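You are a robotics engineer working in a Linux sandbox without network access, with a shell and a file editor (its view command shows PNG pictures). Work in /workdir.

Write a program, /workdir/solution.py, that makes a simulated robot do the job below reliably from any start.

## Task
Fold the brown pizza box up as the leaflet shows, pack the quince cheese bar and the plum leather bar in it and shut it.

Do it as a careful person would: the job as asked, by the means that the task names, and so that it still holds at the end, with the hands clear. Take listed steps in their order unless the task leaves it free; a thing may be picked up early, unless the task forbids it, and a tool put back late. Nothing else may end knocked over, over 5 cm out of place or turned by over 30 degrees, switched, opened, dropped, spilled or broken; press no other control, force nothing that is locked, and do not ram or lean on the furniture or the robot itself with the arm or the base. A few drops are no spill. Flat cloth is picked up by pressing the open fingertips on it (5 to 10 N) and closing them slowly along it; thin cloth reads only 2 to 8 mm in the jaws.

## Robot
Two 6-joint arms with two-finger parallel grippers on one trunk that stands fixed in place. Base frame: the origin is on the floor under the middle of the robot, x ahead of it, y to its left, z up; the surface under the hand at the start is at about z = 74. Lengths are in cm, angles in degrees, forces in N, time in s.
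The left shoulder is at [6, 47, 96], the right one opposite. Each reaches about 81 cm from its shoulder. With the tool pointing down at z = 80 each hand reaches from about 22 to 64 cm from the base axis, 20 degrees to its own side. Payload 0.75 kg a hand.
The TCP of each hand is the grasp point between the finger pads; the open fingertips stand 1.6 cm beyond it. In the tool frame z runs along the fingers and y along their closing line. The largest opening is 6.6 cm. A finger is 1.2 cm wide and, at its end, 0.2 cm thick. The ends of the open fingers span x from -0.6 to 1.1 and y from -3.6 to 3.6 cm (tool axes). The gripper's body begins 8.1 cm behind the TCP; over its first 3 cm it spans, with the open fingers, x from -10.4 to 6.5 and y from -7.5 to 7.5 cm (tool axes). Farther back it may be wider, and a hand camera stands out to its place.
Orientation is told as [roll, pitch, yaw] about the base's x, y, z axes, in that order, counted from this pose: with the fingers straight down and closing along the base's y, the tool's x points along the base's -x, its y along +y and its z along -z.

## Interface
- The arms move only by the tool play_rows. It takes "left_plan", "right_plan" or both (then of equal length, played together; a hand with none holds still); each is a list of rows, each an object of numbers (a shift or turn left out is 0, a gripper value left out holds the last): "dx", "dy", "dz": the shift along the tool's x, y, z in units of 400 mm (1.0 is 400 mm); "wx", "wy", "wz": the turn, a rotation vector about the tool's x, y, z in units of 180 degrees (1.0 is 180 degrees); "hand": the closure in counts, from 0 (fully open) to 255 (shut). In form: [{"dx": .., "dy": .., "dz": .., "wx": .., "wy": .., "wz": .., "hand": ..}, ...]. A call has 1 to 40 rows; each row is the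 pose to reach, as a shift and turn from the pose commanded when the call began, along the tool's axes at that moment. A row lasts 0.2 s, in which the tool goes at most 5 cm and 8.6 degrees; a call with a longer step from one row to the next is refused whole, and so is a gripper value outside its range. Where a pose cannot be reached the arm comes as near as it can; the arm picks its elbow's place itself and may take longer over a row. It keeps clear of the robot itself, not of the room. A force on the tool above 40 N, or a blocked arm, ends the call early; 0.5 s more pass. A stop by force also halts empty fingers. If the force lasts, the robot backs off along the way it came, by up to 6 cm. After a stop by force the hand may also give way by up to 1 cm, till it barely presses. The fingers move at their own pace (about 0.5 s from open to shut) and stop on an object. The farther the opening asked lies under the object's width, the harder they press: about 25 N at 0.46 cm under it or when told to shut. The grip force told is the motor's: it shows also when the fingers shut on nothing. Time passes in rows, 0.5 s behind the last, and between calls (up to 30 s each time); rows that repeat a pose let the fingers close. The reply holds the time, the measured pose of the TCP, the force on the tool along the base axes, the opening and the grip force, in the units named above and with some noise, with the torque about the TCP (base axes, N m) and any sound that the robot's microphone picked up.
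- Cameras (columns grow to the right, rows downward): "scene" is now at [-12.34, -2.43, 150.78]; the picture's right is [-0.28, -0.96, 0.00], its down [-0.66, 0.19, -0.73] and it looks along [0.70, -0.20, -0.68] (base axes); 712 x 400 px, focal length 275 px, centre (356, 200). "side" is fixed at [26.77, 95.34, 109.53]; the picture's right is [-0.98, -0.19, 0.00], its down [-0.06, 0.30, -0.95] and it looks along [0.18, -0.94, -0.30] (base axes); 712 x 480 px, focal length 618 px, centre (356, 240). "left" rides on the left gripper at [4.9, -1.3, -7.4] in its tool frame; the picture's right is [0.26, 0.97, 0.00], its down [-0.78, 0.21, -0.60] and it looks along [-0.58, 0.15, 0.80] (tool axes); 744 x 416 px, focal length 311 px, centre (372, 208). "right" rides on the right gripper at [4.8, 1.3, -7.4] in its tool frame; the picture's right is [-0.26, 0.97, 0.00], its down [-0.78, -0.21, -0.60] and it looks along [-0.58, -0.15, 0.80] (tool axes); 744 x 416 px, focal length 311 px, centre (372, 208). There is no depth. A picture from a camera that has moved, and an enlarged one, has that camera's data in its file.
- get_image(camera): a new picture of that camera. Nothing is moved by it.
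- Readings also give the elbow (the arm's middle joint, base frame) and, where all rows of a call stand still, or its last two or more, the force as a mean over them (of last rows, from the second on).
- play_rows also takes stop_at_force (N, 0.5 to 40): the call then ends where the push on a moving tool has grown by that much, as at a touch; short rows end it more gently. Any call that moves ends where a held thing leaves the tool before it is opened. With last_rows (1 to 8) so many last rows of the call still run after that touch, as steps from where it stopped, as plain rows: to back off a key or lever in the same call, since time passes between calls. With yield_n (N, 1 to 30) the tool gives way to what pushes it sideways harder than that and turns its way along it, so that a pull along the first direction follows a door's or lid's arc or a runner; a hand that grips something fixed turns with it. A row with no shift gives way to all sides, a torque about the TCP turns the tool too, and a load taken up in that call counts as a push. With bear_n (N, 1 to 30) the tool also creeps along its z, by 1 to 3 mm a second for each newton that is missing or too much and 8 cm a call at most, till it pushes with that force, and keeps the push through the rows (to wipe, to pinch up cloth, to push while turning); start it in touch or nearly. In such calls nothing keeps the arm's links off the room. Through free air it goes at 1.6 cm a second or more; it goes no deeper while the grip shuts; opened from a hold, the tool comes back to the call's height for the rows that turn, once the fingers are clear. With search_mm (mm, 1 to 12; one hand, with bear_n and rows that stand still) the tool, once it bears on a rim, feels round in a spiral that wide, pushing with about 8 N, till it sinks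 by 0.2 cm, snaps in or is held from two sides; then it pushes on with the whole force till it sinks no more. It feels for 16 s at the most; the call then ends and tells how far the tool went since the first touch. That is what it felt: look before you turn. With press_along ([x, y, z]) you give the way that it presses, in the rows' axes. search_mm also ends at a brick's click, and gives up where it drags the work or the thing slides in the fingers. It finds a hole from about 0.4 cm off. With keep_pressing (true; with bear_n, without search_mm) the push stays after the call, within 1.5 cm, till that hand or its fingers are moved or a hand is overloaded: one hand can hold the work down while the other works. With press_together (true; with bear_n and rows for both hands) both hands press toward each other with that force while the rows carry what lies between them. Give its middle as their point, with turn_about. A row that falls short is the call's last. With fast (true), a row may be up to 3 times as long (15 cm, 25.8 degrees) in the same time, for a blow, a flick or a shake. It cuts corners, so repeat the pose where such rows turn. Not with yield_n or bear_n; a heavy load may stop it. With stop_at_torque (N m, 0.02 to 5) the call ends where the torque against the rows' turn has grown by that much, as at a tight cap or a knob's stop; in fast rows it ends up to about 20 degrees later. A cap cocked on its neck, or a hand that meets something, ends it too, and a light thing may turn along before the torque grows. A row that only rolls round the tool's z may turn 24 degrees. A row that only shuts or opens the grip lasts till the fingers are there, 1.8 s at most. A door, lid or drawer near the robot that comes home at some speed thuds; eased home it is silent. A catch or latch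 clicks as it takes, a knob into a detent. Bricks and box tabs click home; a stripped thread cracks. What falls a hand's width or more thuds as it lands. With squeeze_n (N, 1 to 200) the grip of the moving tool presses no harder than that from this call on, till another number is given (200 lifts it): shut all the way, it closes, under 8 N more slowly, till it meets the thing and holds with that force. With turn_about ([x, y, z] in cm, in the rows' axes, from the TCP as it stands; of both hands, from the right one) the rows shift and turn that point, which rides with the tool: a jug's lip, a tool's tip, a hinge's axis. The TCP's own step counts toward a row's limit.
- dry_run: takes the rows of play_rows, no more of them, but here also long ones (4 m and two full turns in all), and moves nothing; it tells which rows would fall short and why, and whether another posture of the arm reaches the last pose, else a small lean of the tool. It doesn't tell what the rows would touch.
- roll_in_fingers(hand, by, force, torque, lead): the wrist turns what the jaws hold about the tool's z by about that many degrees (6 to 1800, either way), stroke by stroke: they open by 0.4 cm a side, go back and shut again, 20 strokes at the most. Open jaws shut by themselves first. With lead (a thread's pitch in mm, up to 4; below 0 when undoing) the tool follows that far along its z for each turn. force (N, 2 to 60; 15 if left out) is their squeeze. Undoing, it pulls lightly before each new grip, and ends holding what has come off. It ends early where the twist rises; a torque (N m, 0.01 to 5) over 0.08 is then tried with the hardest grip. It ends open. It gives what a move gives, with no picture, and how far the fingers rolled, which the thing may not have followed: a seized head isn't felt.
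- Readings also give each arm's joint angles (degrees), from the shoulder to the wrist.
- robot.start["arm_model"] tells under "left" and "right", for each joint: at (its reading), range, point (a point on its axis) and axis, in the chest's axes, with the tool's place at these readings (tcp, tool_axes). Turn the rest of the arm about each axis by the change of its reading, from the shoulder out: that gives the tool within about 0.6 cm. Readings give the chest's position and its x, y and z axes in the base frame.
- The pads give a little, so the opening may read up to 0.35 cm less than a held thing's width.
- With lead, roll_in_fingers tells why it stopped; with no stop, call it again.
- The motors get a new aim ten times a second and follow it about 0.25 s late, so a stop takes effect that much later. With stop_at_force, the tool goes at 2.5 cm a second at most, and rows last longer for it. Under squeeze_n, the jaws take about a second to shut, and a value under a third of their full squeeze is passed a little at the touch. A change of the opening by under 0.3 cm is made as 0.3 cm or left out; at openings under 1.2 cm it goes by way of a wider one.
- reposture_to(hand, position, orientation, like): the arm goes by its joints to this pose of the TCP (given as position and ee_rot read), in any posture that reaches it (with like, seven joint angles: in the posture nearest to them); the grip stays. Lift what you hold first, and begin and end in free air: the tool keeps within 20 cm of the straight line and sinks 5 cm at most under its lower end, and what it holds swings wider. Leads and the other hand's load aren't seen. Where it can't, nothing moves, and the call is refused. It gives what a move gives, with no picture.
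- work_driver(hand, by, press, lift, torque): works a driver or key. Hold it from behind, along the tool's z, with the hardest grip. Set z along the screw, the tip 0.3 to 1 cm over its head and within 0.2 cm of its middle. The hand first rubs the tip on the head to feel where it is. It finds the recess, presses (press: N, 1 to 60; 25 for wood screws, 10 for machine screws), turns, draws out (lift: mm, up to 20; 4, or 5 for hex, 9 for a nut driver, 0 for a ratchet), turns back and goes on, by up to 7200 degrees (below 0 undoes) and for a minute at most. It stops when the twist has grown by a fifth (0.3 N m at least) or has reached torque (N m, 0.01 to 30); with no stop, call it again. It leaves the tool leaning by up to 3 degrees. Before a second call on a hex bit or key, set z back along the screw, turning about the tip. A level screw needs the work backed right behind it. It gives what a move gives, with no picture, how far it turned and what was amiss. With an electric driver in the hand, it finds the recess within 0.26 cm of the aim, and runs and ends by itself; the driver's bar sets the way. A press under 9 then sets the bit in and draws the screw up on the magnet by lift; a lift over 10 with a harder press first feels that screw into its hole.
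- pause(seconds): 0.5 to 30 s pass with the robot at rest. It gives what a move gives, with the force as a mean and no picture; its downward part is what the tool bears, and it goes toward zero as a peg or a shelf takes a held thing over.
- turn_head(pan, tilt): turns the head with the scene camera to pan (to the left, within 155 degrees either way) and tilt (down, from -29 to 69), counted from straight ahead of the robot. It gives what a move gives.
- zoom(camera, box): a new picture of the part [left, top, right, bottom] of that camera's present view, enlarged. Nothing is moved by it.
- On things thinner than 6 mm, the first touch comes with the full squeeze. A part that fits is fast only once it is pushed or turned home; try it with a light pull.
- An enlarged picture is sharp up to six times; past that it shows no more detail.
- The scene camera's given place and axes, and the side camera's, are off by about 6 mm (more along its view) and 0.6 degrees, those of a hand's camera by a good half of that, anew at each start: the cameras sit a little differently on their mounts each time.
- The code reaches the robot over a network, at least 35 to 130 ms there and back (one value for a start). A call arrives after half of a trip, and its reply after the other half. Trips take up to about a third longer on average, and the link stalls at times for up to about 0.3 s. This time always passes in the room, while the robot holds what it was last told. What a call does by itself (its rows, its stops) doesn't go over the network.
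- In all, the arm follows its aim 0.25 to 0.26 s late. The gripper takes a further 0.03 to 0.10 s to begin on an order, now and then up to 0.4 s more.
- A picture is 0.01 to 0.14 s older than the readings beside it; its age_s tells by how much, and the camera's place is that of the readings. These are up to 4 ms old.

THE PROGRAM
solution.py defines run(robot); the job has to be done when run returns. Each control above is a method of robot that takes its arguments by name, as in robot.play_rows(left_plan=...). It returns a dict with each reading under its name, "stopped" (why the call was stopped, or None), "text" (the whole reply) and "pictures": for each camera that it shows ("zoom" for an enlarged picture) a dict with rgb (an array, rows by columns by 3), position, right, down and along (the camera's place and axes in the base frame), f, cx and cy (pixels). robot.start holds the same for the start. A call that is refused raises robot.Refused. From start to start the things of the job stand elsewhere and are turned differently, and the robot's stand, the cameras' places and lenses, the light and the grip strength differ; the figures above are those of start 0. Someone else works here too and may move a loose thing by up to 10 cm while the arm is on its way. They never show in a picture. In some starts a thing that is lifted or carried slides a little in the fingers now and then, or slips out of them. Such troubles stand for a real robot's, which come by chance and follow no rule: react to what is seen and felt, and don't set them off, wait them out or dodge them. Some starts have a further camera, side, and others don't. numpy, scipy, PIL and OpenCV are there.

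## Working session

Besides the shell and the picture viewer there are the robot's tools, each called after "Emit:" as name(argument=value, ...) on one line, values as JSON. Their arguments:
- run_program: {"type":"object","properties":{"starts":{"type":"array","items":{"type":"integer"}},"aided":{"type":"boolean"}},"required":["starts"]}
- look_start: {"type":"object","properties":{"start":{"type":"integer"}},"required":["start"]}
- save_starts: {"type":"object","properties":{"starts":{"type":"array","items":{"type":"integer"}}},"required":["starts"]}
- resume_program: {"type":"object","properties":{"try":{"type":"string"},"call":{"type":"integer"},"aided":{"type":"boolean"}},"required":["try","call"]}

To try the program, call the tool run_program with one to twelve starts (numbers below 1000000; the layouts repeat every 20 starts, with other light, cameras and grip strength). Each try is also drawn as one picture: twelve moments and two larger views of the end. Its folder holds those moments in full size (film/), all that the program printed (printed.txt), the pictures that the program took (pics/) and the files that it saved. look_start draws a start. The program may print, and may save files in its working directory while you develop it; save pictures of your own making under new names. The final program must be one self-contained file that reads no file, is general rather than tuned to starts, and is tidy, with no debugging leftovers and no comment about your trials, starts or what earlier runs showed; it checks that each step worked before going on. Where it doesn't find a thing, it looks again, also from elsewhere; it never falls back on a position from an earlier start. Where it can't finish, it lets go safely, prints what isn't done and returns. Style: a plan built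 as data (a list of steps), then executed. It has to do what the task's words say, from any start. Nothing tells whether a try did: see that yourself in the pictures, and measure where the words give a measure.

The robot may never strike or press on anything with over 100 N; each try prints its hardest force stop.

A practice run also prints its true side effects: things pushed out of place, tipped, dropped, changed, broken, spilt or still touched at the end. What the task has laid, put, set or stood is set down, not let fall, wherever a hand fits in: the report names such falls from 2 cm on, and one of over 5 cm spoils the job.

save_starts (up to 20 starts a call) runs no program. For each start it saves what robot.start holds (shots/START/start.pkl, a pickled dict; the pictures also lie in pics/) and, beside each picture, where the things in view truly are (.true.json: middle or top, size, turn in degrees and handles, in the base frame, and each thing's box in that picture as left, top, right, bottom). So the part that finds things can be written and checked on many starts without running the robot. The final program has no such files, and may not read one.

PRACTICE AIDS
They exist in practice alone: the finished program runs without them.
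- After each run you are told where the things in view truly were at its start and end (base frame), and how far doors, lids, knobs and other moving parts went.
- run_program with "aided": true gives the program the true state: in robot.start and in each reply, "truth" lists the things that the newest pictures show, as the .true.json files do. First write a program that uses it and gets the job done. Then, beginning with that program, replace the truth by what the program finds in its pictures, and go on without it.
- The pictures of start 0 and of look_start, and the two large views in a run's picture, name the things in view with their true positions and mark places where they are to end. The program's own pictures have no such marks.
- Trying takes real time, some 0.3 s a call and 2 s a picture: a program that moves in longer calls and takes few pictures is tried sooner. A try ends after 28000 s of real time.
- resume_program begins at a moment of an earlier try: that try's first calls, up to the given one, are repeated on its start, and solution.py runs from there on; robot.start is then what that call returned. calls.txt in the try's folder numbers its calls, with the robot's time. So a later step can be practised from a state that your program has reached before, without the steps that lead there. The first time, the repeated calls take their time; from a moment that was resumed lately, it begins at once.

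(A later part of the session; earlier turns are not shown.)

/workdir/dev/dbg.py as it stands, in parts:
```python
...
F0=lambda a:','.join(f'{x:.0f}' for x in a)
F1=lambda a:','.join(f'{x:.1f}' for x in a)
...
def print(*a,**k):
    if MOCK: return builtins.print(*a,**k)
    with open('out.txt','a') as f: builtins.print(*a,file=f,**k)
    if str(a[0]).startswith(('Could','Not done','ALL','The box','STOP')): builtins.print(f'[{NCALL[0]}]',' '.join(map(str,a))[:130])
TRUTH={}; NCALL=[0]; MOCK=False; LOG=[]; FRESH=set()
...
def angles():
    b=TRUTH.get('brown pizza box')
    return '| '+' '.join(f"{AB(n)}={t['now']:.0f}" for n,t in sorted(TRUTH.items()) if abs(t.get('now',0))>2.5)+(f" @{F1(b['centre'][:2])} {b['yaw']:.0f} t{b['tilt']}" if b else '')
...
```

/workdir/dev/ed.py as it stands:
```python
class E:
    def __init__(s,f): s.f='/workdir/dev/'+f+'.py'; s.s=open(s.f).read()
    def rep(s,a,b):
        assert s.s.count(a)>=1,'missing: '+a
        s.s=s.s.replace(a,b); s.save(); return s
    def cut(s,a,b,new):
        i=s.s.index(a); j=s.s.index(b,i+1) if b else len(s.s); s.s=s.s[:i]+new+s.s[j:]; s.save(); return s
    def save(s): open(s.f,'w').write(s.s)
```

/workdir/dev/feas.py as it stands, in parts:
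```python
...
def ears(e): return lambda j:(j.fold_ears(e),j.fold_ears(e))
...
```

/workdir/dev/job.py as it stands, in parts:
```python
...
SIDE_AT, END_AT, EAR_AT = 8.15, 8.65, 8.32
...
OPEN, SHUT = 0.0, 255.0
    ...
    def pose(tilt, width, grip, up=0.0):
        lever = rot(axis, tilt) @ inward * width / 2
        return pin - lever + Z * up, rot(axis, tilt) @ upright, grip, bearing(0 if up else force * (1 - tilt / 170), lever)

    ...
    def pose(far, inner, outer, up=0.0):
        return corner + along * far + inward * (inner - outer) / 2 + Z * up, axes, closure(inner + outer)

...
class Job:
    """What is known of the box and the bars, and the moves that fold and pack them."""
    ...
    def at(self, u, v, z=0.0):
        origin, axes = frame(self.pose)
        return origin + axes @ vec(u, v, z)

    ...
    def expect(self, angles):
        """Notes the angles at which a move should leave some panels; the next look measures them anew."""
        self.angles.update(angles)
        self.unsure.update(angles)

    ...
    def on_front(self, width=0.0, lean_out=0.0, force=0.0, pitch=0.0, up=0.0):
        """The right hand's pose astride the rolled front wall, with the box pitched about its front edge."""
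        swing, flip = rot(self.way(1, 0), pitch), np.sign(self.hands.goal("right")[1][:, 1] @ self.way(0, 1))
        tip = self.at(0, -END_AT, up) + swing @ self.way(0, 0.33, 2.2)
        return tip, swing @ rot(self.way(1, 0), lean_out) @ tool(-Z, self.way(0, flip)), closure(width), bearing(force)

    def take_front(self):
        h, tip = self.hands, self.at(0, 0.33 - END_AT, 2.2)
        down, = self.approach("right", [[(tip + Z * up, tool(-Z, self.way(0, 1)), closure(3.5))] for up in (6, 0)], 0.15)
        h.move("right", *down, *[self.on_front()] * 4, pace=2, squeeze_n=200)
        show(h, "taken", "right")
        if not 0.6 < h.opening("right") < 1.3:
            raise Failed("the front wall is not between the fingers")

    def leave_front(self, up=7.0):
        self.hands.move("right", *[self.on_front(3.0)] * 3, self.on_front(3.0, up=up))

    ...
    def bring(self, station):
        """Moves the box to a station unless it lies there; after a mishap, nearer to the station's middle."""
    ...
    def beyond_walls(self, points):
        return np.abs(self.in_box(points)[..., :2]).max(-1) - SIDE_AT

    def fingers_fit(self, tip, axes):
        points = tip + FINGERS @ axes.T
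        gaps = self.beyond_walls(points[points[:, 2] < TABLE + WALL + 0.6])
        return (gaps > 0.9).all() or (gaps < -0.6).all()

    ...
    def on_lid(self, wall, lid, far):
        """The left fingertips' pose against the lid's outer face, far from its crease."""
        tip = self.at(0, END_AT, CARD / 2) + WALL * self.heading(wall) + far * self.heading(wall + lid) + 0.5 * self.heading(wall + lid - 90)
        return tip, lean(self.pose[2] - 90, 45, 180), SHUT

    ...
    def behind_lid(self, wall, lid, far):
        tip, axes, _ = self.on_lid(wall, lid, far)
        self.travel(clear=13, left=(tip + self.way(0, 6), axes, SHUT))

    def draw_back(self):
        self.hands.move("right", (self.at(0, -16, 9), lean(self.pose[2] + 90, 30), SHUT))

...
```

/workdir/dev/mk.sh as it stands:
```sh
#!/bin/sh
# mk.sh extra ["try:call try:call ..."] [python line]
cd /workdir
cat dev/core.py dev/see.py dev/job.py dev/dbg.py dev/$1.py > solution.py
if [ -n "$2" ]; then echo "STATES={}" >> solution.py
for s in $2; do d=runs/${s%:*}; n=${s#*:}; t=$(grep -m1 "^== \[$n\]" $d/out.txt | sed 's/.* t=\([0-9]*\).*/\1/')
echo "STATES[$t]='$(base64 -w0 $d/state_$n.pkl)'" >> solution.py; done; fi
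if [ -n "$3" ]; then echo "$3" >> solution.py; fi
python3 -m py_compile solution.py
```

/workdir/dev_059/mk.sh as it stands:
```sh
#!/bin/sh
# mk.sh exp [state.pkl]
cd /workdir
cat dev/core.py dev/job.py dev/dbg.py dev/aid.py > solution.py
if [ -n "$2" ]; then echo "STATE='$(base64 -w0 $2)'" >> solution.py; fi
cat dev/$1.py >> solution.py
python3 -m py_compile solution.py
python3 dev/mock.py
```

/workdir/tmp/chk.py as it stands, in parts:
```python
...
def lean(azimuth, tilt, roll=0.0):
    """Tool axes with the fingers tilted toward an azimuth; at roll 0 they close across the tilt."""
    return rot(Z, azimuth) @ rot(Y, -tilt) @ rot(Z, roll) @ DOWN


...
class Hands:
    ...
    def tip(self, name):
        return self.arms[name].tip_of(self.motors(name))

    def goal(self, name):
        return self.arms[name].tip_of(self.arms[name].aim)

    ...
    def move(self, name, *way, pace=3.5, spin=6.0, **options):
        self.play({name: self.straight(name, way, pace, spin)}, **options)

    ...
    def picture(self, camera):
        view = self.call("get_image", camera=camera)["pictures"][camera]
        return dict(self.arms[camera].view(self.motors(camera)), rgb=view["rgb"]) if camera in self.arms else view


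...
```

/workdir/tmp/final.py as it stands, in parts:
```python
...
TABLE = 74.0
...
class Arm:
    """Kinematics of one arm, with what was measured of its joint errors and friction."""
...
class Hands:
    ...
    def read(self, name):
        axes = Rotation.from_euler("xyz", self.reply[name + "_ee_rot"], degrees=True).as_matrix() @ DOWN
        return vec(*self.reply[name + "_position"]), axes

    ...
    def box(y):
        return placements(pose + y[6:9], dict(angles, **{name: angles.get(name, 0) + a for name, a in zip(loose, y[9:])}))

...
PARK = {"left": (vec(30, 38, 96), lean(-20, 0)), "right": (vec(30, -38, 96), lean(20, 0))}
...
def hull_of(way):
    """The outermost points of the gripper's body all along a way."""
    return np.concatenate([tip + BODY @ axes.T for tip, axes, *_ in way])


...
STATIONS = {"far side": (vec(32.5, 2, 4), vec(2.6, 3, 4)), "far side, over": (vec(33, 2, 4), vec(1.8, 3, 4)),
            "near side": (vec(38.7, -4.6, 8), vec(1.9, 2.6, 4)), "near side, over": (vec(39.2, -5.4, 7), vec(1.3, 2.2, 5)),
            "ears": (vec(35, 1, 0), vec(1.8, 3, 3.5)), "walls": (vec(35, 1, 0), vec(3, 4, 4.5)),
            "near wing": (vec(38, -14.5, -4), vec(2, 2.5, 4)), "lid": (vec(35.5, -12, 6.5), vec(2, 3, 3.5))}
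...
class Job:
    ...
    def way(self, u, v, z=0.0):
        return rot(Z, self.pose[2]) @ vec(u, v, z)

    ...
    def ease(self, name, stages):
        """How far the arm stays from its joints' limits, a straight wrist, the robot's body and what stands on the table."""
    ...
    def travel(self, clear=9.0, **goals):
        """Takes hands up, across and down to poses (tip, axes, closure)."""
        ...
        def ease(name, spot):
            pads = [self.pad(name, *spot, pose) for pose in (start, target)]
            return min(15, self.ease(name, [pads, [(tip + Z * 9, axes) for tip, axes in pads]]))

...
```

Emit:
resume_program(try="103_start77", call=635, aided=true)

```text
start 77: the program ran to its end; ended at 1297 s after 51 calls; force stops 0; side effects: plum bar was dropped, not set down; quince bar was dropped, not set down; quince cheese bar was let fall 7 cm into its place; plum leather bar was let fall 6 cm into its place; picture: runs/106_start77/film.png
truly, at the start (base frame, cm): brown pizza box middle [30.2, 8.2, 74.1], turned 9.0 degrees; quince cheese bar middle [28.9, -15.8, 74.8], turned -88.0 degrees; brown pizza box inside top [30.2, 8.4, 74.3], turned 9.0 degrees; plum leather bar middle [44.4, -15.1, 74.8], turned 90.0 degrees; brown pizza box right side middle [41.1, 10.0, 74.1], turned to -0.0 degrees (shut 90.0, open 0.0); brown pizza box back wall middle [28.3, 19.6, 74.1], turned to -0.0 degrees (shut 90.0, open 0.0); brown pizza box right back ear middle [39.3, 21.1, 74.1], turned to 0.0 degrees (shut 90.0, open 0.0); brown pizza box inner wall middle [33.1, -9.6, 74.1], turned to -0.0 degrees (shut 90.0, open 0.0); brown pizza box wall top middle [32.6, -6.4, 74.1], turned to -0.0 degrees (shut 90.0, open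 0.0); brown pizza box front wall middle [32.0, -3.2, 74.1], turned to -0.0 degrees (shut 90.0, open 0.0); brown pizza box left side middle [19.3, 6.4, 74.1], turned to -0.0 degrees (shut 90.0, open 0.0); brown pizza box right front ear middle [42.9, -1.1, 74.1], turned to -0.0 degrees (shut 90.0, open 0.0); brown pizza box left back ear middle [17.5, 17.6, 74.1], turned to 0.0 degrees (shut 90.0, open 0.0); brown pizza box left front ear middle [21.1, -4.7, 74.1], turned to -0.0 degrees (shut 90.0, open 0.0); brown pizza box lid middle [26.6, 30.5, 74.1], turned to 0.0 degrees (shut 90.0, open 0.0); brown pizza box right lid wing middle [36.3, 32.5, 74.1], turned to 0.0 degrees (shut 90.0, open 0.0)
truly, at the end (base frame, cm): brown pizza box middle [34.8, -12.3, 74.1], turned 4.0 degrees; quince cheese bar middle [37.5, -11.9, 75.1], turned 4.0 degrees; plum leather bar middle [32.0, -12.0, 75.1], turned 6.0 degrees; brown pizza box wall top middle [35.4, -20.7, 80.0], turned to 82.9 degrees (shut 90.0, open 0.0); brown pizza box front wall middle [35.5, -21.0, 77.1], turned to 89.6 degrees (shut 90.0, open 0.0); brown pizza box inner wall middle [35.4, -20.3, 77.2], turned to 96.4 degrees (shut 90.0, open 0.0); brown pizza box lid flap middle [35.4, -19.8, 77.2], turned to 86.7 degrees (shut 90.0, open 0.0); brown pizza box lid middle [34.7, -11.6, 79.8], turned to 93.2 degrees (shut 90.0, open 0.0); brown pizza box left side middle [26.6, -13.0, 77.1], turned to 89.6 degrees (shut 90.0, open 0.0); brown pizza box left lid wing middle [27.2, -12.5, 77.5], turned to 92.4 degrees (shut 90.0, open 0.0); brown pizza box right lid wing middle [42.3, -11.4, 77.5], turned to 94.3 degrees (shut 90.0, open 0.0); brown pizza box right side middle [42.9, -11.7, 77.1], turned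 to 89.9 degrees (shut 90.0, open 0.0); pizza box leaflet middle [63.3, 35.4, 87.3], turned -74.0 degrees; brown pizza box left back ear middle [28.9, -4.4, 77.1], turned to 89.5 degrees (shut 90.0, open 0.0); brown pizza box back wall middle [34.1, -3.6, 77.1], turned to 87.9 degrees (shut 90.0, open 0.0); brown pizza box right back ear middle [39.3, -3.6, 77.1], turned to 89.5 degrees (shut 90.0, open 0.0)
truly, parts that move: brown pizza box right side turns from 90 (shut) to 0 (open) degrees: -0 at the start, -0 to 89.9 on the way, 89.9 at the end; brown pizza box back wall turns from 90 (shut) to 0 (open) degrees: -0 at the start, -0 to 90.4 on the way, 87.9 at the end; brown pizza box right back ear turns from 90 (shut) to 0 (open) degrees: 0 at the start, 0 to 91.1 on the way, 89.5 at the end; brown pizza box inner wall turns from 90 (shut) to 0 (open) degrees: -0 at the start, -0 to 97.3 on the way, 96.4 at the end; brown pizza box wall top turns from 90 (shut) to 0 (open) degrees: -0 at the start, -0 to 83.5 on the way, 82.9 at the end; brown pizza box front wall turns from 90 (shut) to 0 (open) degrees: -0 at the start, -0 to 90.3 on the way, 89.6 at the end; brown pizza box left side turns from 90 (shut) to 0 (open) degrees: -0 at the start, -0 to 89.6 on the way, 89.6 at the end; brown pizza box right front ear turns from 90 (shut) to 0 (open) degrees: -0 at the start, -0 to -0 on the way, -0 at the end
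[643] lie plum 4 29.9,-12.7,96.4,0.9,0.0,-1.8 0.039 true 29.9,-12.8,96.3,1.1,0.0
[643] plum uv -5.3,-0.5 z 1.1 yaw 1 tilt 0 fresh
[661] lie plum 4 32.3,-11.5,-83.0,1.0,0.1,1.2 0.021 true 32.3,-11.6,97.3,1.1,0.0
[661] plum uv -2.8,0.5 z 1.1 yaw 2 tilt 0 fresh
[686] ALL DONE | BW=88 FBE=90 FLW=94 FaS=90 FW=90 IW=96 L=93 LF=87 NBE=90 NLW=92 NS=90 WT=83 @34.8,-12.3 4 t0
```

```bash
cd /workdir && sh dev/mk.sh z1 "104_start77:665"
```

```text
(no output)
```

Emit:
resume_program(try="104_start77", call=665, aided=true)

```text
start 77: the program ran to its end; ended at 1427 s after 81 calls; force stops 0; side effects: quince bar was dropped, not set down; quince cheese bar was let fall 7 cm into its place; plum leather bar was let fall 4 cm into its place; picture: runs/107_start77/film.png
truly, at the start (base frame, cm): brown pizza box middle [30.2, 8.2, 74.1], turned 9.0 degrees; quince cheese bar middle [28.9, -15.8, 74.8], turned -88.0 degrees; brown pizza box inside top [30.2, 8.4, 74.3], turned 9.0 degrees; plum leather bar middle [44.4, -15.1, 74.8], turned 90.0 degrees; brown pizza box right side middle [41.1, 10.0, 74.1], turned to -0.0 degrees (shut 90.0, open 0.0); brown pizza box back wall middle [28.3, 19.6, 74.1], turned to -0.0 degrees (shut 90.0, open 0.0); brown pizza box right back ear middle [39.3, 21.1, 74.1], turned to 0.0 degrees (shut 90.0, open 0.0); brown pizza box inner wall middle [33.1, -9.6, 74.1], turned to -0.0 degrees (shut 90.0, open 0.0); brown pizza box wall top middle [32.6, -6.4, 74.1], turned to -0.0 degrees (shut 90.0, open 0.0); brown pizza box front wall middle [32.0, -3.2, 74.1], turned to -0.0 degrees (shut 90.0, open 0.0); brown pizza box left side middle [19.3, 6.4, 74.1], turned to -0.0 degrees (shut 90.0, open 0.0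); brown pizza box right front ear middle [42.9, -1.1, 74.1], turned to -0.0 degrees (shut 90.0, open 0.0); brown pizza box left back ear middle [17.5, 17.6, 74.1], turned to 0.0 degrees (shut 90.0, open 0.0); brown pizza box left front ear middle [21.1, -4.7, 74.1], turned to -0.0 degrees (shut 90.0, open 0.0); brown pizza box lid middle [26.6, 30.5, 74.1], turned to 0.0 degrees (shut 90.0, open 0.0); brown pizza box right lid wing middle [36.3, 32.5, 74.1], turned to 0.0 degrees (shut 90.0, open 0.0)
truly, at the end (base frame, cm): brown pizza box middle [35.0, -12.2, 74.1], turned 6.0 degrees; quince cheese bar middle [38.6, -13.7, 75.1], turned 14.0 degrees; plum leather bar middle [37.8, -12.1, 76.8], turned 6.0 degrees; brown pizza box wall top middle [35.8, -20.5, 80.0], turned to 83.2 degrees (shut 90.0, open 0.0); brown pizza box front wall middle [35.8, -20.9, 77.1], turned to 89.6 degrees (shut 90.0, open 0.0); brown pizza box inner wall middle [35.8, -20.1, 77.2], turned to 96.0 degrees (shut 90.0, open 0.0); brown pizza box lid flap middle [35.7, -19.7, 77.2], turned to 86.6 degrees (shut 90.0, open 0.0); brown pizza box lid middle [34.9, -11.5, 79.8], turned to 93.3 degrees (shut 90.0, open 0.0); brown pizza box left side middle [26.8, -13.0, 77.1], turned to 89.6 degrees (shut 90.0, open 0.0); brown pizza box left lid wing middle [27.4, -12.6, 77.5], turned to 92.5 degrees (shut 90.0, open 0.0); brown pizza box right lid wing middle [42.4, -11.1, 77.5], turned to 94.2 degrees (shut 90.0, open 0.0); brown pizza box right side middle [43.1, -11.4, 77.1], turned to 89.6 degrees (shut 90.0, open 0.0); pizza box leaflet middle [63.3, 35.4, 87.3], turned -74.0 degrees; brown pizza box left back ear middle [28.9, -4.4, 77.1], turned to 89.5 degrees (shut 90.0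, open 0.0); brown pizza box back wall middle [34.1, -3.5, 77.1], turned to 87.9 degrees (shut 90.0, open 0.0); brown pizza box right back ear middle [39.3, -3.4, 77.1], turned to 89.5 degrees (shut 90.0, open 0.0)
truly, parts that move: brown pizza box right side turns from 90 (shut) to 0 (open) degrees: -0 at the start, -0 to 89.6 on the way, 89.6 at the end; brown pizza box back wall turns from 90 (shut) to 0 (open) degrees: -0 at the start, -0 to 90.4 on the way, 87.9 at the end; brown pizza box right back ear turns from 90 (shut) to 0 (open) degrees: 0 at the start, 0 to 91.1 on the way, 89.5 at the end; brown pizza box inner wall turns from 90 (shut) to 0 (open) degrees: -0 at the start, -0 to 96.9 on the way, 96 at the end; brown pizza box wall top turns from 90 (shut) to 0 (open) degrees: -0 at the start, -0 to 84 on the way, 83.2 at the end; brown pizza box front wall turns from 90 (shut) to 0 (open) degrees: -0 at the start, -0 to 90.2 on the way, 89.6 at the end; brown pizza box left side turns from 90 (shut) to 0 (open) degrees: -0 at the start, -0 to 89.6 on the way, 89.6 at the end; brown pizza box right front ear turns from 90 (shut) to 0 (open) degrees: -0 at the start, -0 to -0 on the way, -0 at the end
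[678] Could not shut the lid at this go: the lid has not come over the box
[707] Could not shut the lid at this go: the lid has not come over the box
[746] ALL DONE | BW=88 FBE=90 FLW=94 FaS=90 FW=90 IW=96 L=93 LF=87 NBE=90 NFE=90 NLW=92 NS=90 WT=83 @35.0,-12.2 6 t0
```

```bash
cd /workdir && cp tmp/final_a.py solution.py
```

```text
(no output)
```

```bash
cd /workdir && cat > dev/z3.py <<'EOF'

def tip_flat_lid(self):
    h = self.hands
    self.bring("lid")
    self.take_front()
    h.move("right", self.on_front(force=6))
    wall, lid = np.clip(self.angles["back wall"] - 5, 5, 45), max(0.0, self.angles["lid"])
    self.expect({"back wall": 50, "lid": 0})
    self.behind_lid(wall, lid, 14)
    h.move("left", *[self.on_lid(a, lid, 14) for a in np.arange(wall, 90, 4)], *[self.on_lid(90, lid + a, 14) for a in (0, 4, 8, 12)], pace=1.5)
    self.leave_front(4.6)
    self.draw_back()
    h.move("right", *[(self.at(0, -END_AT - gap, 3), lean(self.pose[2] + 90, 50), SHUT) for gap in (3, 0.5)], pace=1.5)
    for a in (16,20,24,28,34,42,52,64):
        h.move("left", self.on_lid(90, a, 14 - a / 30), pace=1.5)
        h.picture('scene'); T=TRUTH; b=T['brown pizza box']
        builtins.print(a,'L',T['lid']['now'],'BW',T['back wall']['now'],'W',T['near lid wing']['now'],T['far lid wing']['now'],'F',F0(h.reply['left_ft_force']),F0(h.reply['right_ft_force']),'e',F1(h.tip('left')[0]-h.goal('left')[0]),F1(b['centre'][:2]),b['yaw'])
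    self.draw_back()
Job.tip_flat_lid=tip_flat_lid
EOF
sh dev/mk.sh z3 "104_start77:665"
```

```text
(no output)
```

Emit:
resume_program(try="104_start77", call=665, aided=true)

```text
start 77: the program ran to its end; ended at 1317 s after 41 calls; force stops 0; side effects: quince bar was dropped, not set down; quince cheese bar was let fall 7 cm into its place; plum leather bar was let fall 4 cm into its place; picture: runs/108_start77/film.png
truly, at the start (base frame, cm): brown pizza box middle [30.2, 8.2, 74.1], turned 9.0 degrees; quince cheese bar middle [28.9, -15.8, 74.8], turned -88.0 degrees; brown pizza box inside top [30.2, 8.4, 74.3], turned 9.0 degrees; plum leather bar middle [44.4, -15.1, 74.8], turned 90.0 degrees; brown pizza box right side middle [41.1, 10.0, 74.1], turned to -0.0 degrees (shut 90.0, open 0.0); brown pizza box back wall middle [28.3, 19.6, 74.1], turned to -0.0 degrees (shut 90.0, open 0.0); brown pizza box right back ear middle [39.3, 21.1, 74.1], turned to 0.0 degrees (shut 90.0, open 0.0); brown pizza box inner wall middle [33.1, -9.6, 74.1], turned to -0.0 degrees (shut 90.0, open 0.0); brown pizza box wall top middle [32.6, -6.4, 74.1], turned to -0.0 degrees (shut 90.0, open 0.0); brown pizza box front wall middle [32.0, -3.2, 74.1], turned to -0.0 degrees (shut 90.0, open 0.0); brown pizza box left side middle [19.3, 6.4, 74.1], turned to -0.0 degrees (shut 90.0, open 0.0); brown pizza box right front ear middle [42.9, -1.1, 74.1], turned to -0.0 degrees (shut 90.0, open 0.0); brown pizza box left back ear middle [17.5, 17.6, 74.1], turned to 0.0 degrees (shut 90.0, open 0.0); brown pizza box left front ear middle [21.1, -4.7, 74.1], turned to -0.0 degrees (shut 90.0, open 0.0); brown pizza box lid middle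 [26.6, 30.5, 74.1], turned to 0.0 degrees (shut 90.0, open 0.0); brown pizza box right lid wing middle [36.3, 32.5, 74.1], turned to 0.0 degrees (shut 90.0, open 0.0)
truly, at the end (base frame, cm): brown pizza box middle [35.3, -12.1, 74.1], turned 4.0 degrees; plum leather bar middle [38.2, -12.4, 76.8], turned 4.0 degrees; brown pizza box wall top middle [35.9, -20.4, 80.0], turned to 83.5 degrees (shut 90.0, open 0.0); brown pizza box front wall middle [35.9, -20.8, 77.1], turned to 89.6 degrees (shut 90.0, open 0.0); brown pizza box inner wall middle [35.9, -20.1, 77.2], turned to 95.8 degrees (shut 90.0, open 0.0); brown pizza box lid flap middle [35.8, -19.6, 77.1], turned to 86.3 degrees (shut 90.0, open 0.0); brown pizza box lid middle [35.2, -11.4, 79.7], turned to 93.6 degrees (shut 90.0, open 0.0); brown pizza box left side middle [27.1, -12.7, 77.1], turned to 89.6 degrees (shut 90.0, open 0.0); brown pizza box left lid wing middle [27.7, -12.3, 77.5], turned to 92.5 degrees (shut 90.0, open 0.0); pizza box leaflet middle [63.3, 35.4, 87.3], turned -74.0 degrees; brown pizza box right lid wing middle [42.7, -11.1, 77.5], turned to 94.2 degrees (shut 90.0, open 0.0); brown pizza box right side middle [43.4, -11.5, 77.1], turned to 89.6 degrees (shut 90.0, open 0.0); brown pizza box left back ear middle [29.4, -4.2, 77.1], turned to 89.9 degrees (shut 90.0, open 0.0); brown pizza box back wall middle [34.6, -3.4, 77.1], turned to 87.9 degrees (shut 90.0, open 0.0); brown pizza box right back ear middle [39.8, -3.4, 77.1], turned to 89.5 degrees (shut 90.0, open 0.0)
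truly, parts that move: brown pizza box right side turns from 90 (shut) to 0 (open) degrees: -0 at the start, -0 to 89.6 on the way, 89.6 at the end; brown pizza box back wall turns from 90 (shut) to 0 (open) degrees: -0 at the start, -0 to 90.5 on the way, 87.9 at the end; brown pizza box right back ear turns from 90 (shut) to 0 (open) degrees: 0 at the start, 0 to 91.1 on the way, 89.5 at the end; brown pizza box inner wall turns from 90 (shut) to 0 (open) degrees: -0 at the start, -0 to 96.6 on the way, 95.8 at the end; brown pizza box wall top turns from 90 (shut) to 0 (open) degrees: -0 at the start, -0 to 83.9 on the way, 83.5 at the end; brown pizza box front wall turns from 90 (shut) to 0 (open) degrees: -0 at the start, -0 to 90.1 on the way, 89.6 at the end; brown pizza box left side turns from 90 (shut) to 0 (open) degrees: -0 at the start, -0 to 89.6 on the way, 89.6 at the end; brown pizza box right front ear turns from 90 (shut) to 0 (open) degrees: -0 at the start, -0 to -0 on the way, -0 at the end
16 L 14.7 BW 90.5 W 92.9 94.7 F -8,12,0 -6,-4,6 e 0.1,0.1,-0.0 35.3,-12.3 4.0
20 L 18.3 BW 90.5 W 92.9 94.7 F -8,13,-0 -6,-4,5 e 0.2,0.2,-0.1 35.3,-12.3 4.0
24 L 22.1 BW 90.5 W 92.9 94.7 F -9,13,1 -4,-4,5 e 0.1,0.2,-0.1 35.3,-12.3 4.0
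28 L 25.8 BW 90.5 W 92.9 94.7 F -8,13,-0 -4,-4,4 e 0.2,0.2,0.0 35.3,-12.3 4.0
34 L 31.8 BW 90.5 W 92.9 94.7 F -9,13,2 -5,-5,4 e 0.1,0.1,0.1 35.3,-12.3 4.0
42 L 39.5 BW 90.4 W 92.9 94.7 F -8,13,2 -4,-3,6 e 0.1,0.1,0.1 35.3,-12.3 4.0
52 L 49.7 BW 90.5 W 92.9 94.7 F -9,15,2 -3,-3,4 e 0.0,0.0,0.2 35.3,-12.3 4.0
64 L 62.1 BW 90.4 W 92.9 94.7 F -8,14,5 -4,-3,4 e 0.0,0.0,0.2 35.3,-12.3 4.0
[706] ALL DONE | BW=88 FBE=90 FLW=94 FaS=90 FW=90 IW=96 L=94 LF=86 NBE=90 NFE=90 NLW=92 NS=90 WT=84 @35.3,-12.1 4 t0
```

```bash
cd /workdir && cp tmp/final_a.py solution.py
```

```text
(no output)
```

```bash
cd /workdir && export OMP_NUM_THREADS=1 OPENBLAS_NUM_THREADS=1 && cat > tmp/e4.py <<'EOF'
import sys; sys.path.insert(0,'/workdir/dev')
from ed import E
j=E('job')
j.rep('''    def draw_back(self):''','''    def before_front(self, gap):
        """The right fingertips' pose before the front wall, where they keep the box from sliding."""
        return self.at(0, -END_AT - gap, 3), lean(self.pose[2] + 90, 50), SHUT

    def draw_back(self):''')
j.rep('''        self.draw_back()
        h.move("left", *[self.on_lid(90, a, 14 - a / 30) for a in np.r_[lid + 16:64:4, 64]], pace=1.5)
''','''        self.draw_back()
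        h.move("right", self.before_front(3), self.before_front(0.5), pace=1.5)
        h.move("left", *[self.on_lid(90, a, 14 - a / 30) for a in np.r_[lid + 16:64:4, 64]], pace=1.5)
        self.draw_back()
''')
j.rep('''        self.travel(right=(self.at(0, -END_AT - 3, 3), lean(self.pose[2] + 90, 50), SHUT))
        h.move("right", (self.at(0, -END_AT - 0.5, 3), None, SHUT), pace=1.0)
''','''        self.travel(right=self.before_front(3))
        h.move("right", self.before_front(0.5), pace=1.0)
''')
j.rep('''"""A lid that was bent before is pushed at its crease, so that its wings clear the ears; the right fingertips back the box."""''','''"""A lid that was bent before is pushed at its crease, so that its wings clear the ears."""''')
EOF
python3 tmp/e4.py && cat > dev/t_back.py <<'EOF'
import pickle,zlib,types
exec(''.join(open(f'/workdir/dev/{n}.py').read() for n in ('core','see','job')))
st=pickle.loads(zlib.decompress(open('/workdir/runs/104_start77/state_665.pkl','rb').read()))
job=Job.__new__(Job); vars(job).update(st['job']); job.room=job.room.astype(np.float32); job.hands=types.SimpleNamespace(arms={n:Arm(n) for n in PARK})
for n,a in job.hands.arms.items(): vars(a).update(st['arms'][n])
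T,L=STATIONS['lid']; o=[]
for s in product((-1,1),repeat=3):
    job.pose=T+L*s; way=[(job.at(0,-16,9),lean(job.pose[2]+90,30)),job.before_front(3),job.before_front(.5)]
    o.append((round(job.ease('right',[way])),round(hull_of(way)[:,2].min()-TABLE,1),round(hull_of(way)[:,1].min())))
print(o)
EOF
python3 dev/t_back.py; python3 dev/final.py && sed -n '/    def take_along/,/    def room_needed/p;/    def seat/,/the lid$/p' solution.py; grep -n "^[A-Za-z_, ]*\b_\b.*=" solution.py | head -3
```

```text
[(20, np.float64(4.5), -41), (25, np.float64(4.5), -41), (23, np.float64(4.5), -35), (28, np.float64(4.5), -35), (26, np.float64(4.5), -41), (31, np.float64(4.5), -41), (30, np.float64(4.5), -35), (34, np.float64(4.5), -35)]
unused global _
undefined set() 1913 lines
    def take_along(self, name, stages):
        h, (above, take, lift, across, lower, leave), self.set_down = self.hands, stages, None
        self.confirm()
        h.move("right", above[1], *take, pace=1.2, squeeze_n=6)
        self.goes[name, "grip"] = 0
        for leg, pace in ((lift, 2.5), (across, 2.0), (lower, 1.0)):
            if not self.holds_bar():
                raise Failed(f"the {name} is not between the fingers")
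            try:
                h.move("right", *leg, pace=pace)
            except Failed:
                if self.holds_bar() and leg is not lower:
                    h.move("right", *lift[::-1], take[-1], pace=1.5)
                raise
        h.move("right", *leave, pace=1.5, jolts=1)
        self.set_down = name

    def room_needed(self):
    def seat(self, name):
        return np.r_[self.at(SEATS[name], 0.3)[:2], self.pose[2] + 90]

    def beyond_walls(self, points):
        return np.abs(self.in_box(points)[..., :2]).max(-1) - SIDE_AT

    def fingers_fit(self, tip, axes):
        points = tip + FINGERS @ axes.T
        gaps = self.beyond_walls(points[points[:, 2] < TABLE + WALL + 0.6])
        return (gaps > 0.9).all() or (gaps < -0.6).all()

    def examine(self, name):
        """Measures how a bar lies in, on or beside the box, with the head and from three sides with the right hand's camera."""
        middle = np.r_[self.bar(name)[:2], TABLE + 3]
        self.park()
        views = [self.zoom(middle[None], 14)]
        poses = [(middle + axes @ vec(3.8, 0.8, -11.3), axes, OPEN) for axes in (lean(45, 8, roll) for roll in range(0, 360, 20))]
        poses = sorted((pose for pose in poses if self.ease("right", [[pose]]) > 8), key=lambda pose: self.hands.arms["right"].motors_at(*pose[:2])[5])
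        for pose in poses[::len(poses) // 3 + 1]:
            self.travel(clear=12, right=pose)
            views.append(self.hands.picture("right"))
        place, misfit = fit_bar(views, name, middle)
        if misfit > 0.3:
            raise Failed(f"the {name} does not look as it should")
        return place

    def recover(self, name):
        """Takes a fallen bar to its seat; where the jaws cannot grip it, the fingertips slide it away from the wall instead."""
        place, seat = self.fallen[name], self.seat(name)
        (middle, axes), source, (pitch, roll) = bar_frame(place), place[:4] - (0, 0, 0, BAR_HIGH / 2), place[4:]
        inside = self.beyond_walls(middle) < 0
        crowded = inside and name == PLUM and place[3] < 3.2
        ways = [self.either("right", carry_stages(source, np.r_[seat + (0, 0, turned), CARD], tilt, 0, OVER_WALL + 3, min(pitch, tilt + 15)))
                for tilt in sorted((0, 12, 24), key=lambda tilt: abs(tilt - pitch)) for turned in (0, 180)]
        ways = [way for way in ways if self.fingers_fit(*way[1][0][:2])]
        if ways and abs(roll) < 25 and not crowded:
            way = self.easiest(ways)
            self.travel(clear=12, right=way[0][1])
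            self.hands.settle("right", within=0.15)
            self.take_along(name, way)
        else:
            slide = unit((self.at(SEATS[name] * crowded, 0) - middle) * (1, 1, 0)) * (3 if inside else -6)
            high = place[3] + 1 / (2 * np.abs(axes[2]) / BAR_SIZE).max()
            self.slide(self.either("right", nudge_stages(middle, high, slide, lean(place[2] + 90, 0))))

    def pack(self, name):
        if name in self.fallen:
            return self.recover(name)
        self.bring("lid")
        if self.within_reach(self.bar(name)):
            self.carry(name, self.seat(name), OVER_WALL)
        else:
            self.set_aside(name)

    def packed(self, name):
        """A bar in or near the box is looked at closely, unless it was set down and is seen on its seat."""
        self.find_bars()
        place, self.fallen = self.bar(name), {}
        off = place - self.seat(name)
        if self.set_down == name and np.linalg.norm(off[:2]) < 1.4 and abs(wrap(2 * off[2])) < 24:
            return True
        if self.beyond_walls(np.r_[place[:2], TABLE]) > 7.5:
            return False
        self.fallen[name] = self.examine(name)
        corners, (low, high) = self.in_box(bar_corners(self.fallen[name])), BERTHS[name]
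        return ((low < corners) & (corners < high)).all()

    # ------------------------------------------------------------ the lid
122:        elbow, wrist, _, axes = self.links(q)
826:    x, _, count = fit_outline(view, pose, angles, [1e-3] * 6, (2, 2, 4), reaches, loose)
1162:        there, _, moved = fit_box(view, Evidence(view).locate(self.pose, self.angles, range(-15, 16, 3)), self.angles, (10, 5, 3))
```

```bash
cd /workdir && export OMP_NUM_THREADS=1 OPENBLAS_NUM_THREADS=1 && cat > tmp/e5.py <<'EOF'
import sys; sys.path.insert(0,'/workdir/dev')
from ed import E
j=E('job')
j.rep('''        h, (above, take, lift, across, lower, leave), self.set_down = self.hands, stages, None
''','''        """Grips a bar and carries it; if the arm is stopped on the way, the bar is put back."""
        h, (above, take, lift, across, lower, leave) = self.hands, stages
        self.set_down = None
''')
j.rep('''if self.fingers_fit(*way[1][0][:2])]''','''if self.fingers_fit(*way[1][0][:2]) and self.ease("right", way) > 0]''')
j.rep('''    def beyond_walls(self, points):
''','''    def beyond_walls(self, points):
        """How far points are outside the walls; less than 0 inside."""
''')
j.rep('''    def fingers_fit(self, tip, axes):
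''','''    def fingers_fit(self, tip, axes):
        """Whether the open fingers at this pose are clear of the walls."""
''')
EOF
python3 tmp/e5.py && python3 dev/final.py && cp solution.py tmp/final_b.py && python3 -m py_compile solution.py && md5sum solution.py
```

```text
unused global _
undefined set() 1917 lines
b58722ae55b80acbf5bc31a84521c7fe  solution.py
```

Emit:
run_program(starts=[124,125,126,127,130,131,133,135,136,137,138,139])

```text
start 124: the program ran to its end; ended at 1280 s after 662 calls; force stops 0; side effects: none; picture: runs/109_start124/film.png
truly, at the start (base frame, cm): brown pizza box middle [43.6, 7.5, 74.1], turned -14.0 degrees; quince cheese bar middle [50.6, -26.1, 74.8], turned 36.0 degrees; brown pizza box inside top [43.6, 7.6, 74.3], turned -14.0 degrees; plum leather bar middle [61.8, -9.4, 74.8], turned 165.0 degrees; brown pizza box inner wall middle [39.2, -10.0, 74.1], turned to -0.0 degrees (shut 90.0, open 0.0); brown pizza box wall top middle [40.0, -6.9, 74.1], turned to -0.0 degrees (shut 90.0, open 0.0); brown pizza box left side middle [32.8, 10.1, 74.1], turned to -0.0 degrees (shut 90.0, open 0.0); brown pizza box front wall middle [40.8, -3.8, 74.1], turned to -0.0 degrees (shut 90.0, open 0.0); brown pizza box left back ear middle [35.5, 21.1, 74.1], turned to 0.0 degrees (shut 90.0, open 0.0); brown pizza box left front ear middle [30.1, -0.8, 74.1], turned to -0.0 degrees (shut 90.0, open 0.0); brown pizza box back wall middle [46.3, 18.7, 74.1], turned to -0.0 degrees (shut 90.0, open 0.0); brown pizza box right front ear middle [51.6, -6.1, 74.1], turned to -0.0 degrees (shut 90.0, open 0.0); brown pizza box left lid wing middle [39.4, 32.2, 74.1], turned to 0.0 degrees (shut 90.0,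 open 0.0); brown pizza box right side middle [54.3, 4.8, 74.1], turned to -0.0 degrees (shut 90.0, open 0.0); brown pizza box lid middle [49.0, 29.4, 74.1], turned to 0.0 degrees (shut 90.0, open 0.0); brown pizza box right back ear middle [57.0, 15.7, 74.1], turned to 0.0 degrees (shut 90.0, open 0.0)
truly, at the end (base frame, cm): brown pizza box middle [36.3, -11.7, 74.1], turned 2.0 degrees; quince cheese bar middle [39.6, -11.4, 75.1], turned -176.0 degrees; brown pizza box inside top [36.3, -11.5, 74.3], turned 2.0 degrees; plum leather bar middle [33.5, -11.7, 75.1], turned -178.0 degrees; brown pizza box wall top middle [36.6, -20.1, 80.0], turned to 85.4 degrees (shut 90.0, open 0.0); brown pizza box left front ear middle [31.4, -20.2, 77.1], turned to 89.6 degrees (shut 90.0, open 0.0); brown pizza box front wall middle [36.6, -20.4, 77.1], turned to 89.5 degrees (shut 90.0, open 0.0); brown pizza box inner wall middle [36.6, -19.7, 77.1], turned to 93.9 degrees (shut 90.0, open 0.0); brown pizza box lid flap middle [36.5, -19.2, 77.3], turned to 87.1 degrees (shut 90.0, open 0.0); brown pizza box right front ear middle [41.8, -19.9, 77.1], turned to 89.6 degrees (shut 90.0, open 0.0); brown pizza box lid middle [36.2, -11.0, 79.9], turned to 92.7 degrees (shut 90.0, open 0.0); brown pizza box left lid wing middle [28.7, -11.6, 77.6], turned to 92.6 degrees (shut 90.0, open 0.0); brown pizza box left side middle [28.1, -12.0, 77.1], turned to 89.6 degrees (shut 90.0, open 0.0); brown pizza box right lid wing middle [43.8, -11.0, 77.6], turned to 93.8 degrees (shut 90.0, open 0.0); brown pizza box right side middle [44.4, -11.4, 77.1], turned to 89.5 degrees (shut 90.0, open 0.0); brown pizza box left back ear middle [30.7, -3.6, 77.1], turned to 89.9 degrees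 (shut 90.0, open 0.0)
truly, parts that move: brown pizza box inner wall turns from 90 (shut) to 0 (open) degrees: -0 at the start, -0 to 100.5 on the way, 93.9 at the end; brown pizza box wall top turns from 90 (shut) to 0 (open) degrees: -0 at the start, -0.3 to 97.2 on the way, 85.4 at the end; brown pizza box left side turns from 90 (shut) to 0 (open) degrees: -0 at the start, -0 to 150.6 on the way, 89.6 at the end; brown pizza box front wall turns from 90 (shut) to 0 (open) degrees: -0 at the start, -2.1 to 90.4 on the way, 89.5 at the end; brown pizza box left back ear turns from 90 (shut) to 0 (open) degrees: 0 at the start, -31.6 to 172 on the way, 89.9 at the end; brown pizza box left front ear turns from 90 (shut) to 0 (open) degrees: -0 at the start, -31.4 to 172 on the way, 89.6 at the end; brown pizza box back wall turns from 90 (shut) to 0 (open) degrees: -0 at the start, -3 to 90.5 on the way, 87.9 at the end; brown pizza box right front ear turns from 90 (shut) to 0 (open) degrees: -0 at the start, -43.4 to 172 on the way, 89.6 at the end
The box is folded, packed and shut.

start 125: the program ran to its end; ended at 1215 s after 623 calls; force stops 1, the hardest at 40 N; side effects: none; picture: runs/109_start125/film.png
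truly, at the start (base frame, cm): brown pizza box middle [44.6, 8.8, 74.1], turned -21.0 degrees; quince cheese bar middle [42.1, -19.7, 74.8], turned 64.0 degrees; brown pizza box inside top [44.7, 8.9, 74.3], turned -21.0 degrees; plum leather bar middle [56.0, -16.8, 74.8], turned 120.0 degrees; brown pizza box left side middle [34.3, 12.8, 74.1], turned to -0.0 degrees (shut 90.0, open 0.0); brown pizza box left front ear middle [30.2, 2.3, 74.1], turned to -0.0 degrees (shut 90.0, open 0.0); brown pizza box front wall middle [40.4, -2.0, 74.1], turned to -0.0 degrees (shut 90.0, open 0.0); brown pizza box inner wall middle [38.1, -8.0, 74.1], turned to -0.0 degrees (shut 90.0, open 0.0); brown pizza box wall top middle [39.2, -5.0, 74.1], turned to -0.0 degrees (shut 90.0, open 0.0); brown pizza box left back ear middle [38.4, 23.3, 74.1], turned to 0.0 degrees (shut 90.0, open 0.0); brown pizza box back wall middle [48.8, 19.6, 74.1], turned to -0.0 degrees (shut 90.0, open 0.0); brown pizza box right side middle [54.9, 4.7, 74.1], turned to -0.0 degrees (shut 90.0, open 0.0); brown pizza box right front ear middle [50.8, -5.7, 74.1], turned to -0.0 degrees (shut 90.0, open 0.0); brown pizza box right back ear middle [59.0, 15.2, 74.1], turned to 0.0 degrees (shut 90.0, open 0.0); brown pizza box left lid wing middle [43.7, 33.8, 74.1], turned to 0.0 degrees (shut 90.0, open 0.0); brown pizza box lid middle [52.9, 29.8, 74.1], turned to 0.0 degrees (shut 90.0, open 0.0)
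truly, at the end (base frame, cm): brown pizza box middle [34.7, -13.1, 74.1], turned 3.0 degrees; quince cheese bar middle [37.9, -13.3, 75.1], turned -176.0 degrees; brown pizza box inside top [34.7, -12.9, 74.3], turned 3.0 degrees; plum leather bar middle [31.7, -12.8, 75.1], turned -176.0 degrees; brown pizza box wall top middle [35.2, -21.4, 80.0], turned to 82.7 degrees (shut 90.0, open 0.0); brown pizza box left front ear middle [29.9, -21.7, 77.1], turned to 89.6 degrees (shut 90.0, open 0.0); brown pizza box front wall middle [35.2, -21.8, 77.1], turned to 89.6 degrees (shut 90.0, open 0.0); brown pizza box inner wall middle [35.1, -21.1, 77.2], turned to 96.5 degrees (shut 90.0, open 0.0); brown pizza box lid flap middle [35.1, -20.6, 77.2], turned to 86.9 degrees (shut 90.0, open 0.0); brown pizza box right front ear middle [40.4, -21.1, 77.1], turned to 89.6 degrees (shut 90.0, open 0.0); brown pizza box lid middle [34.6, -12.4, 79.8], turned to 93.0 degrees (shut 90.0, open 0.0); brown pizza box left lid wing middle [27.2, -13.2, 77.5], turned to 96.7 degrees (shut 90.0, open 0.0); brown pizza box left side middle [26.5, -13.6, 77.1], turned to 89.6 degrees (shut 90.0, open 0.0); brown pizza box right lid wing middle [42.2, -12.3, 77.5], turned to 93.5 degrees (shut 90.0, open 0.0); brown pizza box right side middle [42.8, -12.6, 77.1], turned to 89.6 degrees (shut 90.0, open 0.0); brown pizza box left back ear middle [29.0, -5.1, 77.1], turned to 90.7 degrees (shut 90.0, open 0.0)
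truly, parts that move: brown pizza box left side turns from 90 (shut) to 0 (open) degrees: -0 at the start, -0 to 153.4 on the way, 89.6 at the end; brown pizza box left front ear turns from 90 (shut) to 0 (open) degrees: -0 at the start, -41.9 to 172 on the way, 89.6 at the end; brown pizza box front wall turns from 90 (shut) to 0 (open) degrees: -0 at the start, -2 to 90.4 on the way, 89.6 at the end; brown pizza box inner wall turns from 90 (shut) to 0 (open) degrees: -0 at the start, -0.1 to 109.7 on the way, 96.5 at the end; brown pizza box wall top turns from 90 (shut) to 0 (open) degrees: -0 at the start, -0.3 to 97.2 on the way, 82.7 at the end; brown pizza box left back ear turns from 90 (shut) to 0 (open) degrees: 0 at the start, -42.2 to 172 on the way, 90.7 at the end; brown pizza box back wall turns from 90 (shut) to 0 (open) degrees: -0 at the start, -2.8 to 90.5 on the way, 88 at the end; brown pizza box right side turns from 90 (shut) to 0 (open) degrees: -0 at the start, -0 to 154.7 on the way, 89.6 at the end
The box is folded, packed and shut.

start 126: the program ran to its end; ended at 1255 s after 646 calls; force stops 0; side effects: none; picture: runs/109_start126/film.png
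truly, at the start (base frame, cm): brown pizza box middle [42.8, 10.5, 74.1], turned 11.0 degrees; quince cheese bar middle [29.0, -19.1, 74.8], turned -59.0 degrees; brown pizza box inside top [42.7, 10.7, 74.3], turned 11.0 degrees; plum leather bar middle [62.1, -18.6, 74.8], turned -123.0 degrees; brown pizza box left back ear middle [29.7, 19.4, 74.1], turned to 0.0 degrees (shut 90.0, open 0.0); brown pizza box left side middle [31.9, 8.3, 74.1], turned to -0.0 degrees (shut 90.0, open 0.0); brown pizza box back wall middle [40.5, 21.9, 74.1], turned to -0.0 degrees (shut 90.0, open 0.0); brown pizza box left front ear middle [34.2, -2.7, 74.1], turned to -0.0 degrees (shut 90.0, open 0.0); brown pizza box left lid wing middle [28.4, 31.1, 74.1], turned to 0.0 degrees (shut 90.0, open 0.0); brown pizza box lid middle [38.3, 32.7, 74.1], turned to 0.0 degrees (shut 90.0, open 0.0); brown pizza box front wall middle [45.1, -0.8, 74.1], turned to -0.0 degrees (shut 90.0, open 0.0); brown pizza box right back ear middle [51.4, 23.8, 74.1], turned to 0.0 degrees (shut 90.0, open 0.0); brown pizza box right side middle [53.6, 12.7, 74.1], turned to -0.0 degrees (shut 90.0, open 0.0); brown pizza box wall top middle [45.7, -4.0, 74.1], turned to -0.0 degrees (shut 90.0, open 0.0); brown pizza box inner wall middle [46.4, -7.1, 74.1], turned to -0.0 degrees (shut 90.0, open 0.0); brown pizza box right lid wing middle [48.0, 35.0, 74.1], turned to 0.0 degrees (shut 90.0, open 0.0)
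truly, at the end (base frame, cm): brown pizza box middle [35.1, -12.3, 74.1], turned 5.0 degrees; quince cheese bar middle [38.1, -11.9, 75.1], turned 4.0 degrees; brown pizza box inside top [35.1, -12.1, 74.3], turned 5.0 degrees; plum leather bar middle [32.2, -11.7, 75.1], turned -173.0 degrees; brown pizza box wall top middle [35.8, -20.6, 80.0], turned to 83.3 degrees (shut 90.0, open 0.0); brown pizza box left front ear middle [30.5, -21.0, 77.1], turned to 89.6 degrees (shut 90.0, open 0.0); brown pizza box front wall middle [35.8, -20.9, 77.1], turned to 89.6 degrees (shut 90.0, open 0.0); brown pizza box inner wall middle [35.7, -20.2, 77.2], turned to 96.0 degrees (shut 90.0, open 0.0); brown pizza box lid flap middle [35.7, -19.8, 77.4], turned to 87.6 degrees (shut 90.0, open 0.0); brown pizza box right front ear middle [41.0, -20.2, 77.1], turned to 89.6 degrees (shut 90.0, open 0.0); brown pizza box lid middle [35.0, -11.6, 79.9], turned to 92.3 degrees (shut 90.0, open 0.0); brown pizza box left lid wing middle [27.7, -12.5, 77.7], turned to 97.1 degrees (shut 90.0, open 0.0); brown pizza box left side middle [26.9, -12.9, 77.1], turned to 89.6 degrees (shut 90.0, open 0.0); brown pizza box right lid wing middle [42.6, -11.3, 77.6], turned to 93.9 degrees (shut 90.0, open 0.0); brown pizza box right side middle [43.2, -11.6, 77.1], turned to 89.6 degrees (shut 90.0, open 0.0); brown pizza box left back ear middle [29.2, -4.5, 77.1], turned to 91.5 degrees (shut 90.0, open 0.0)
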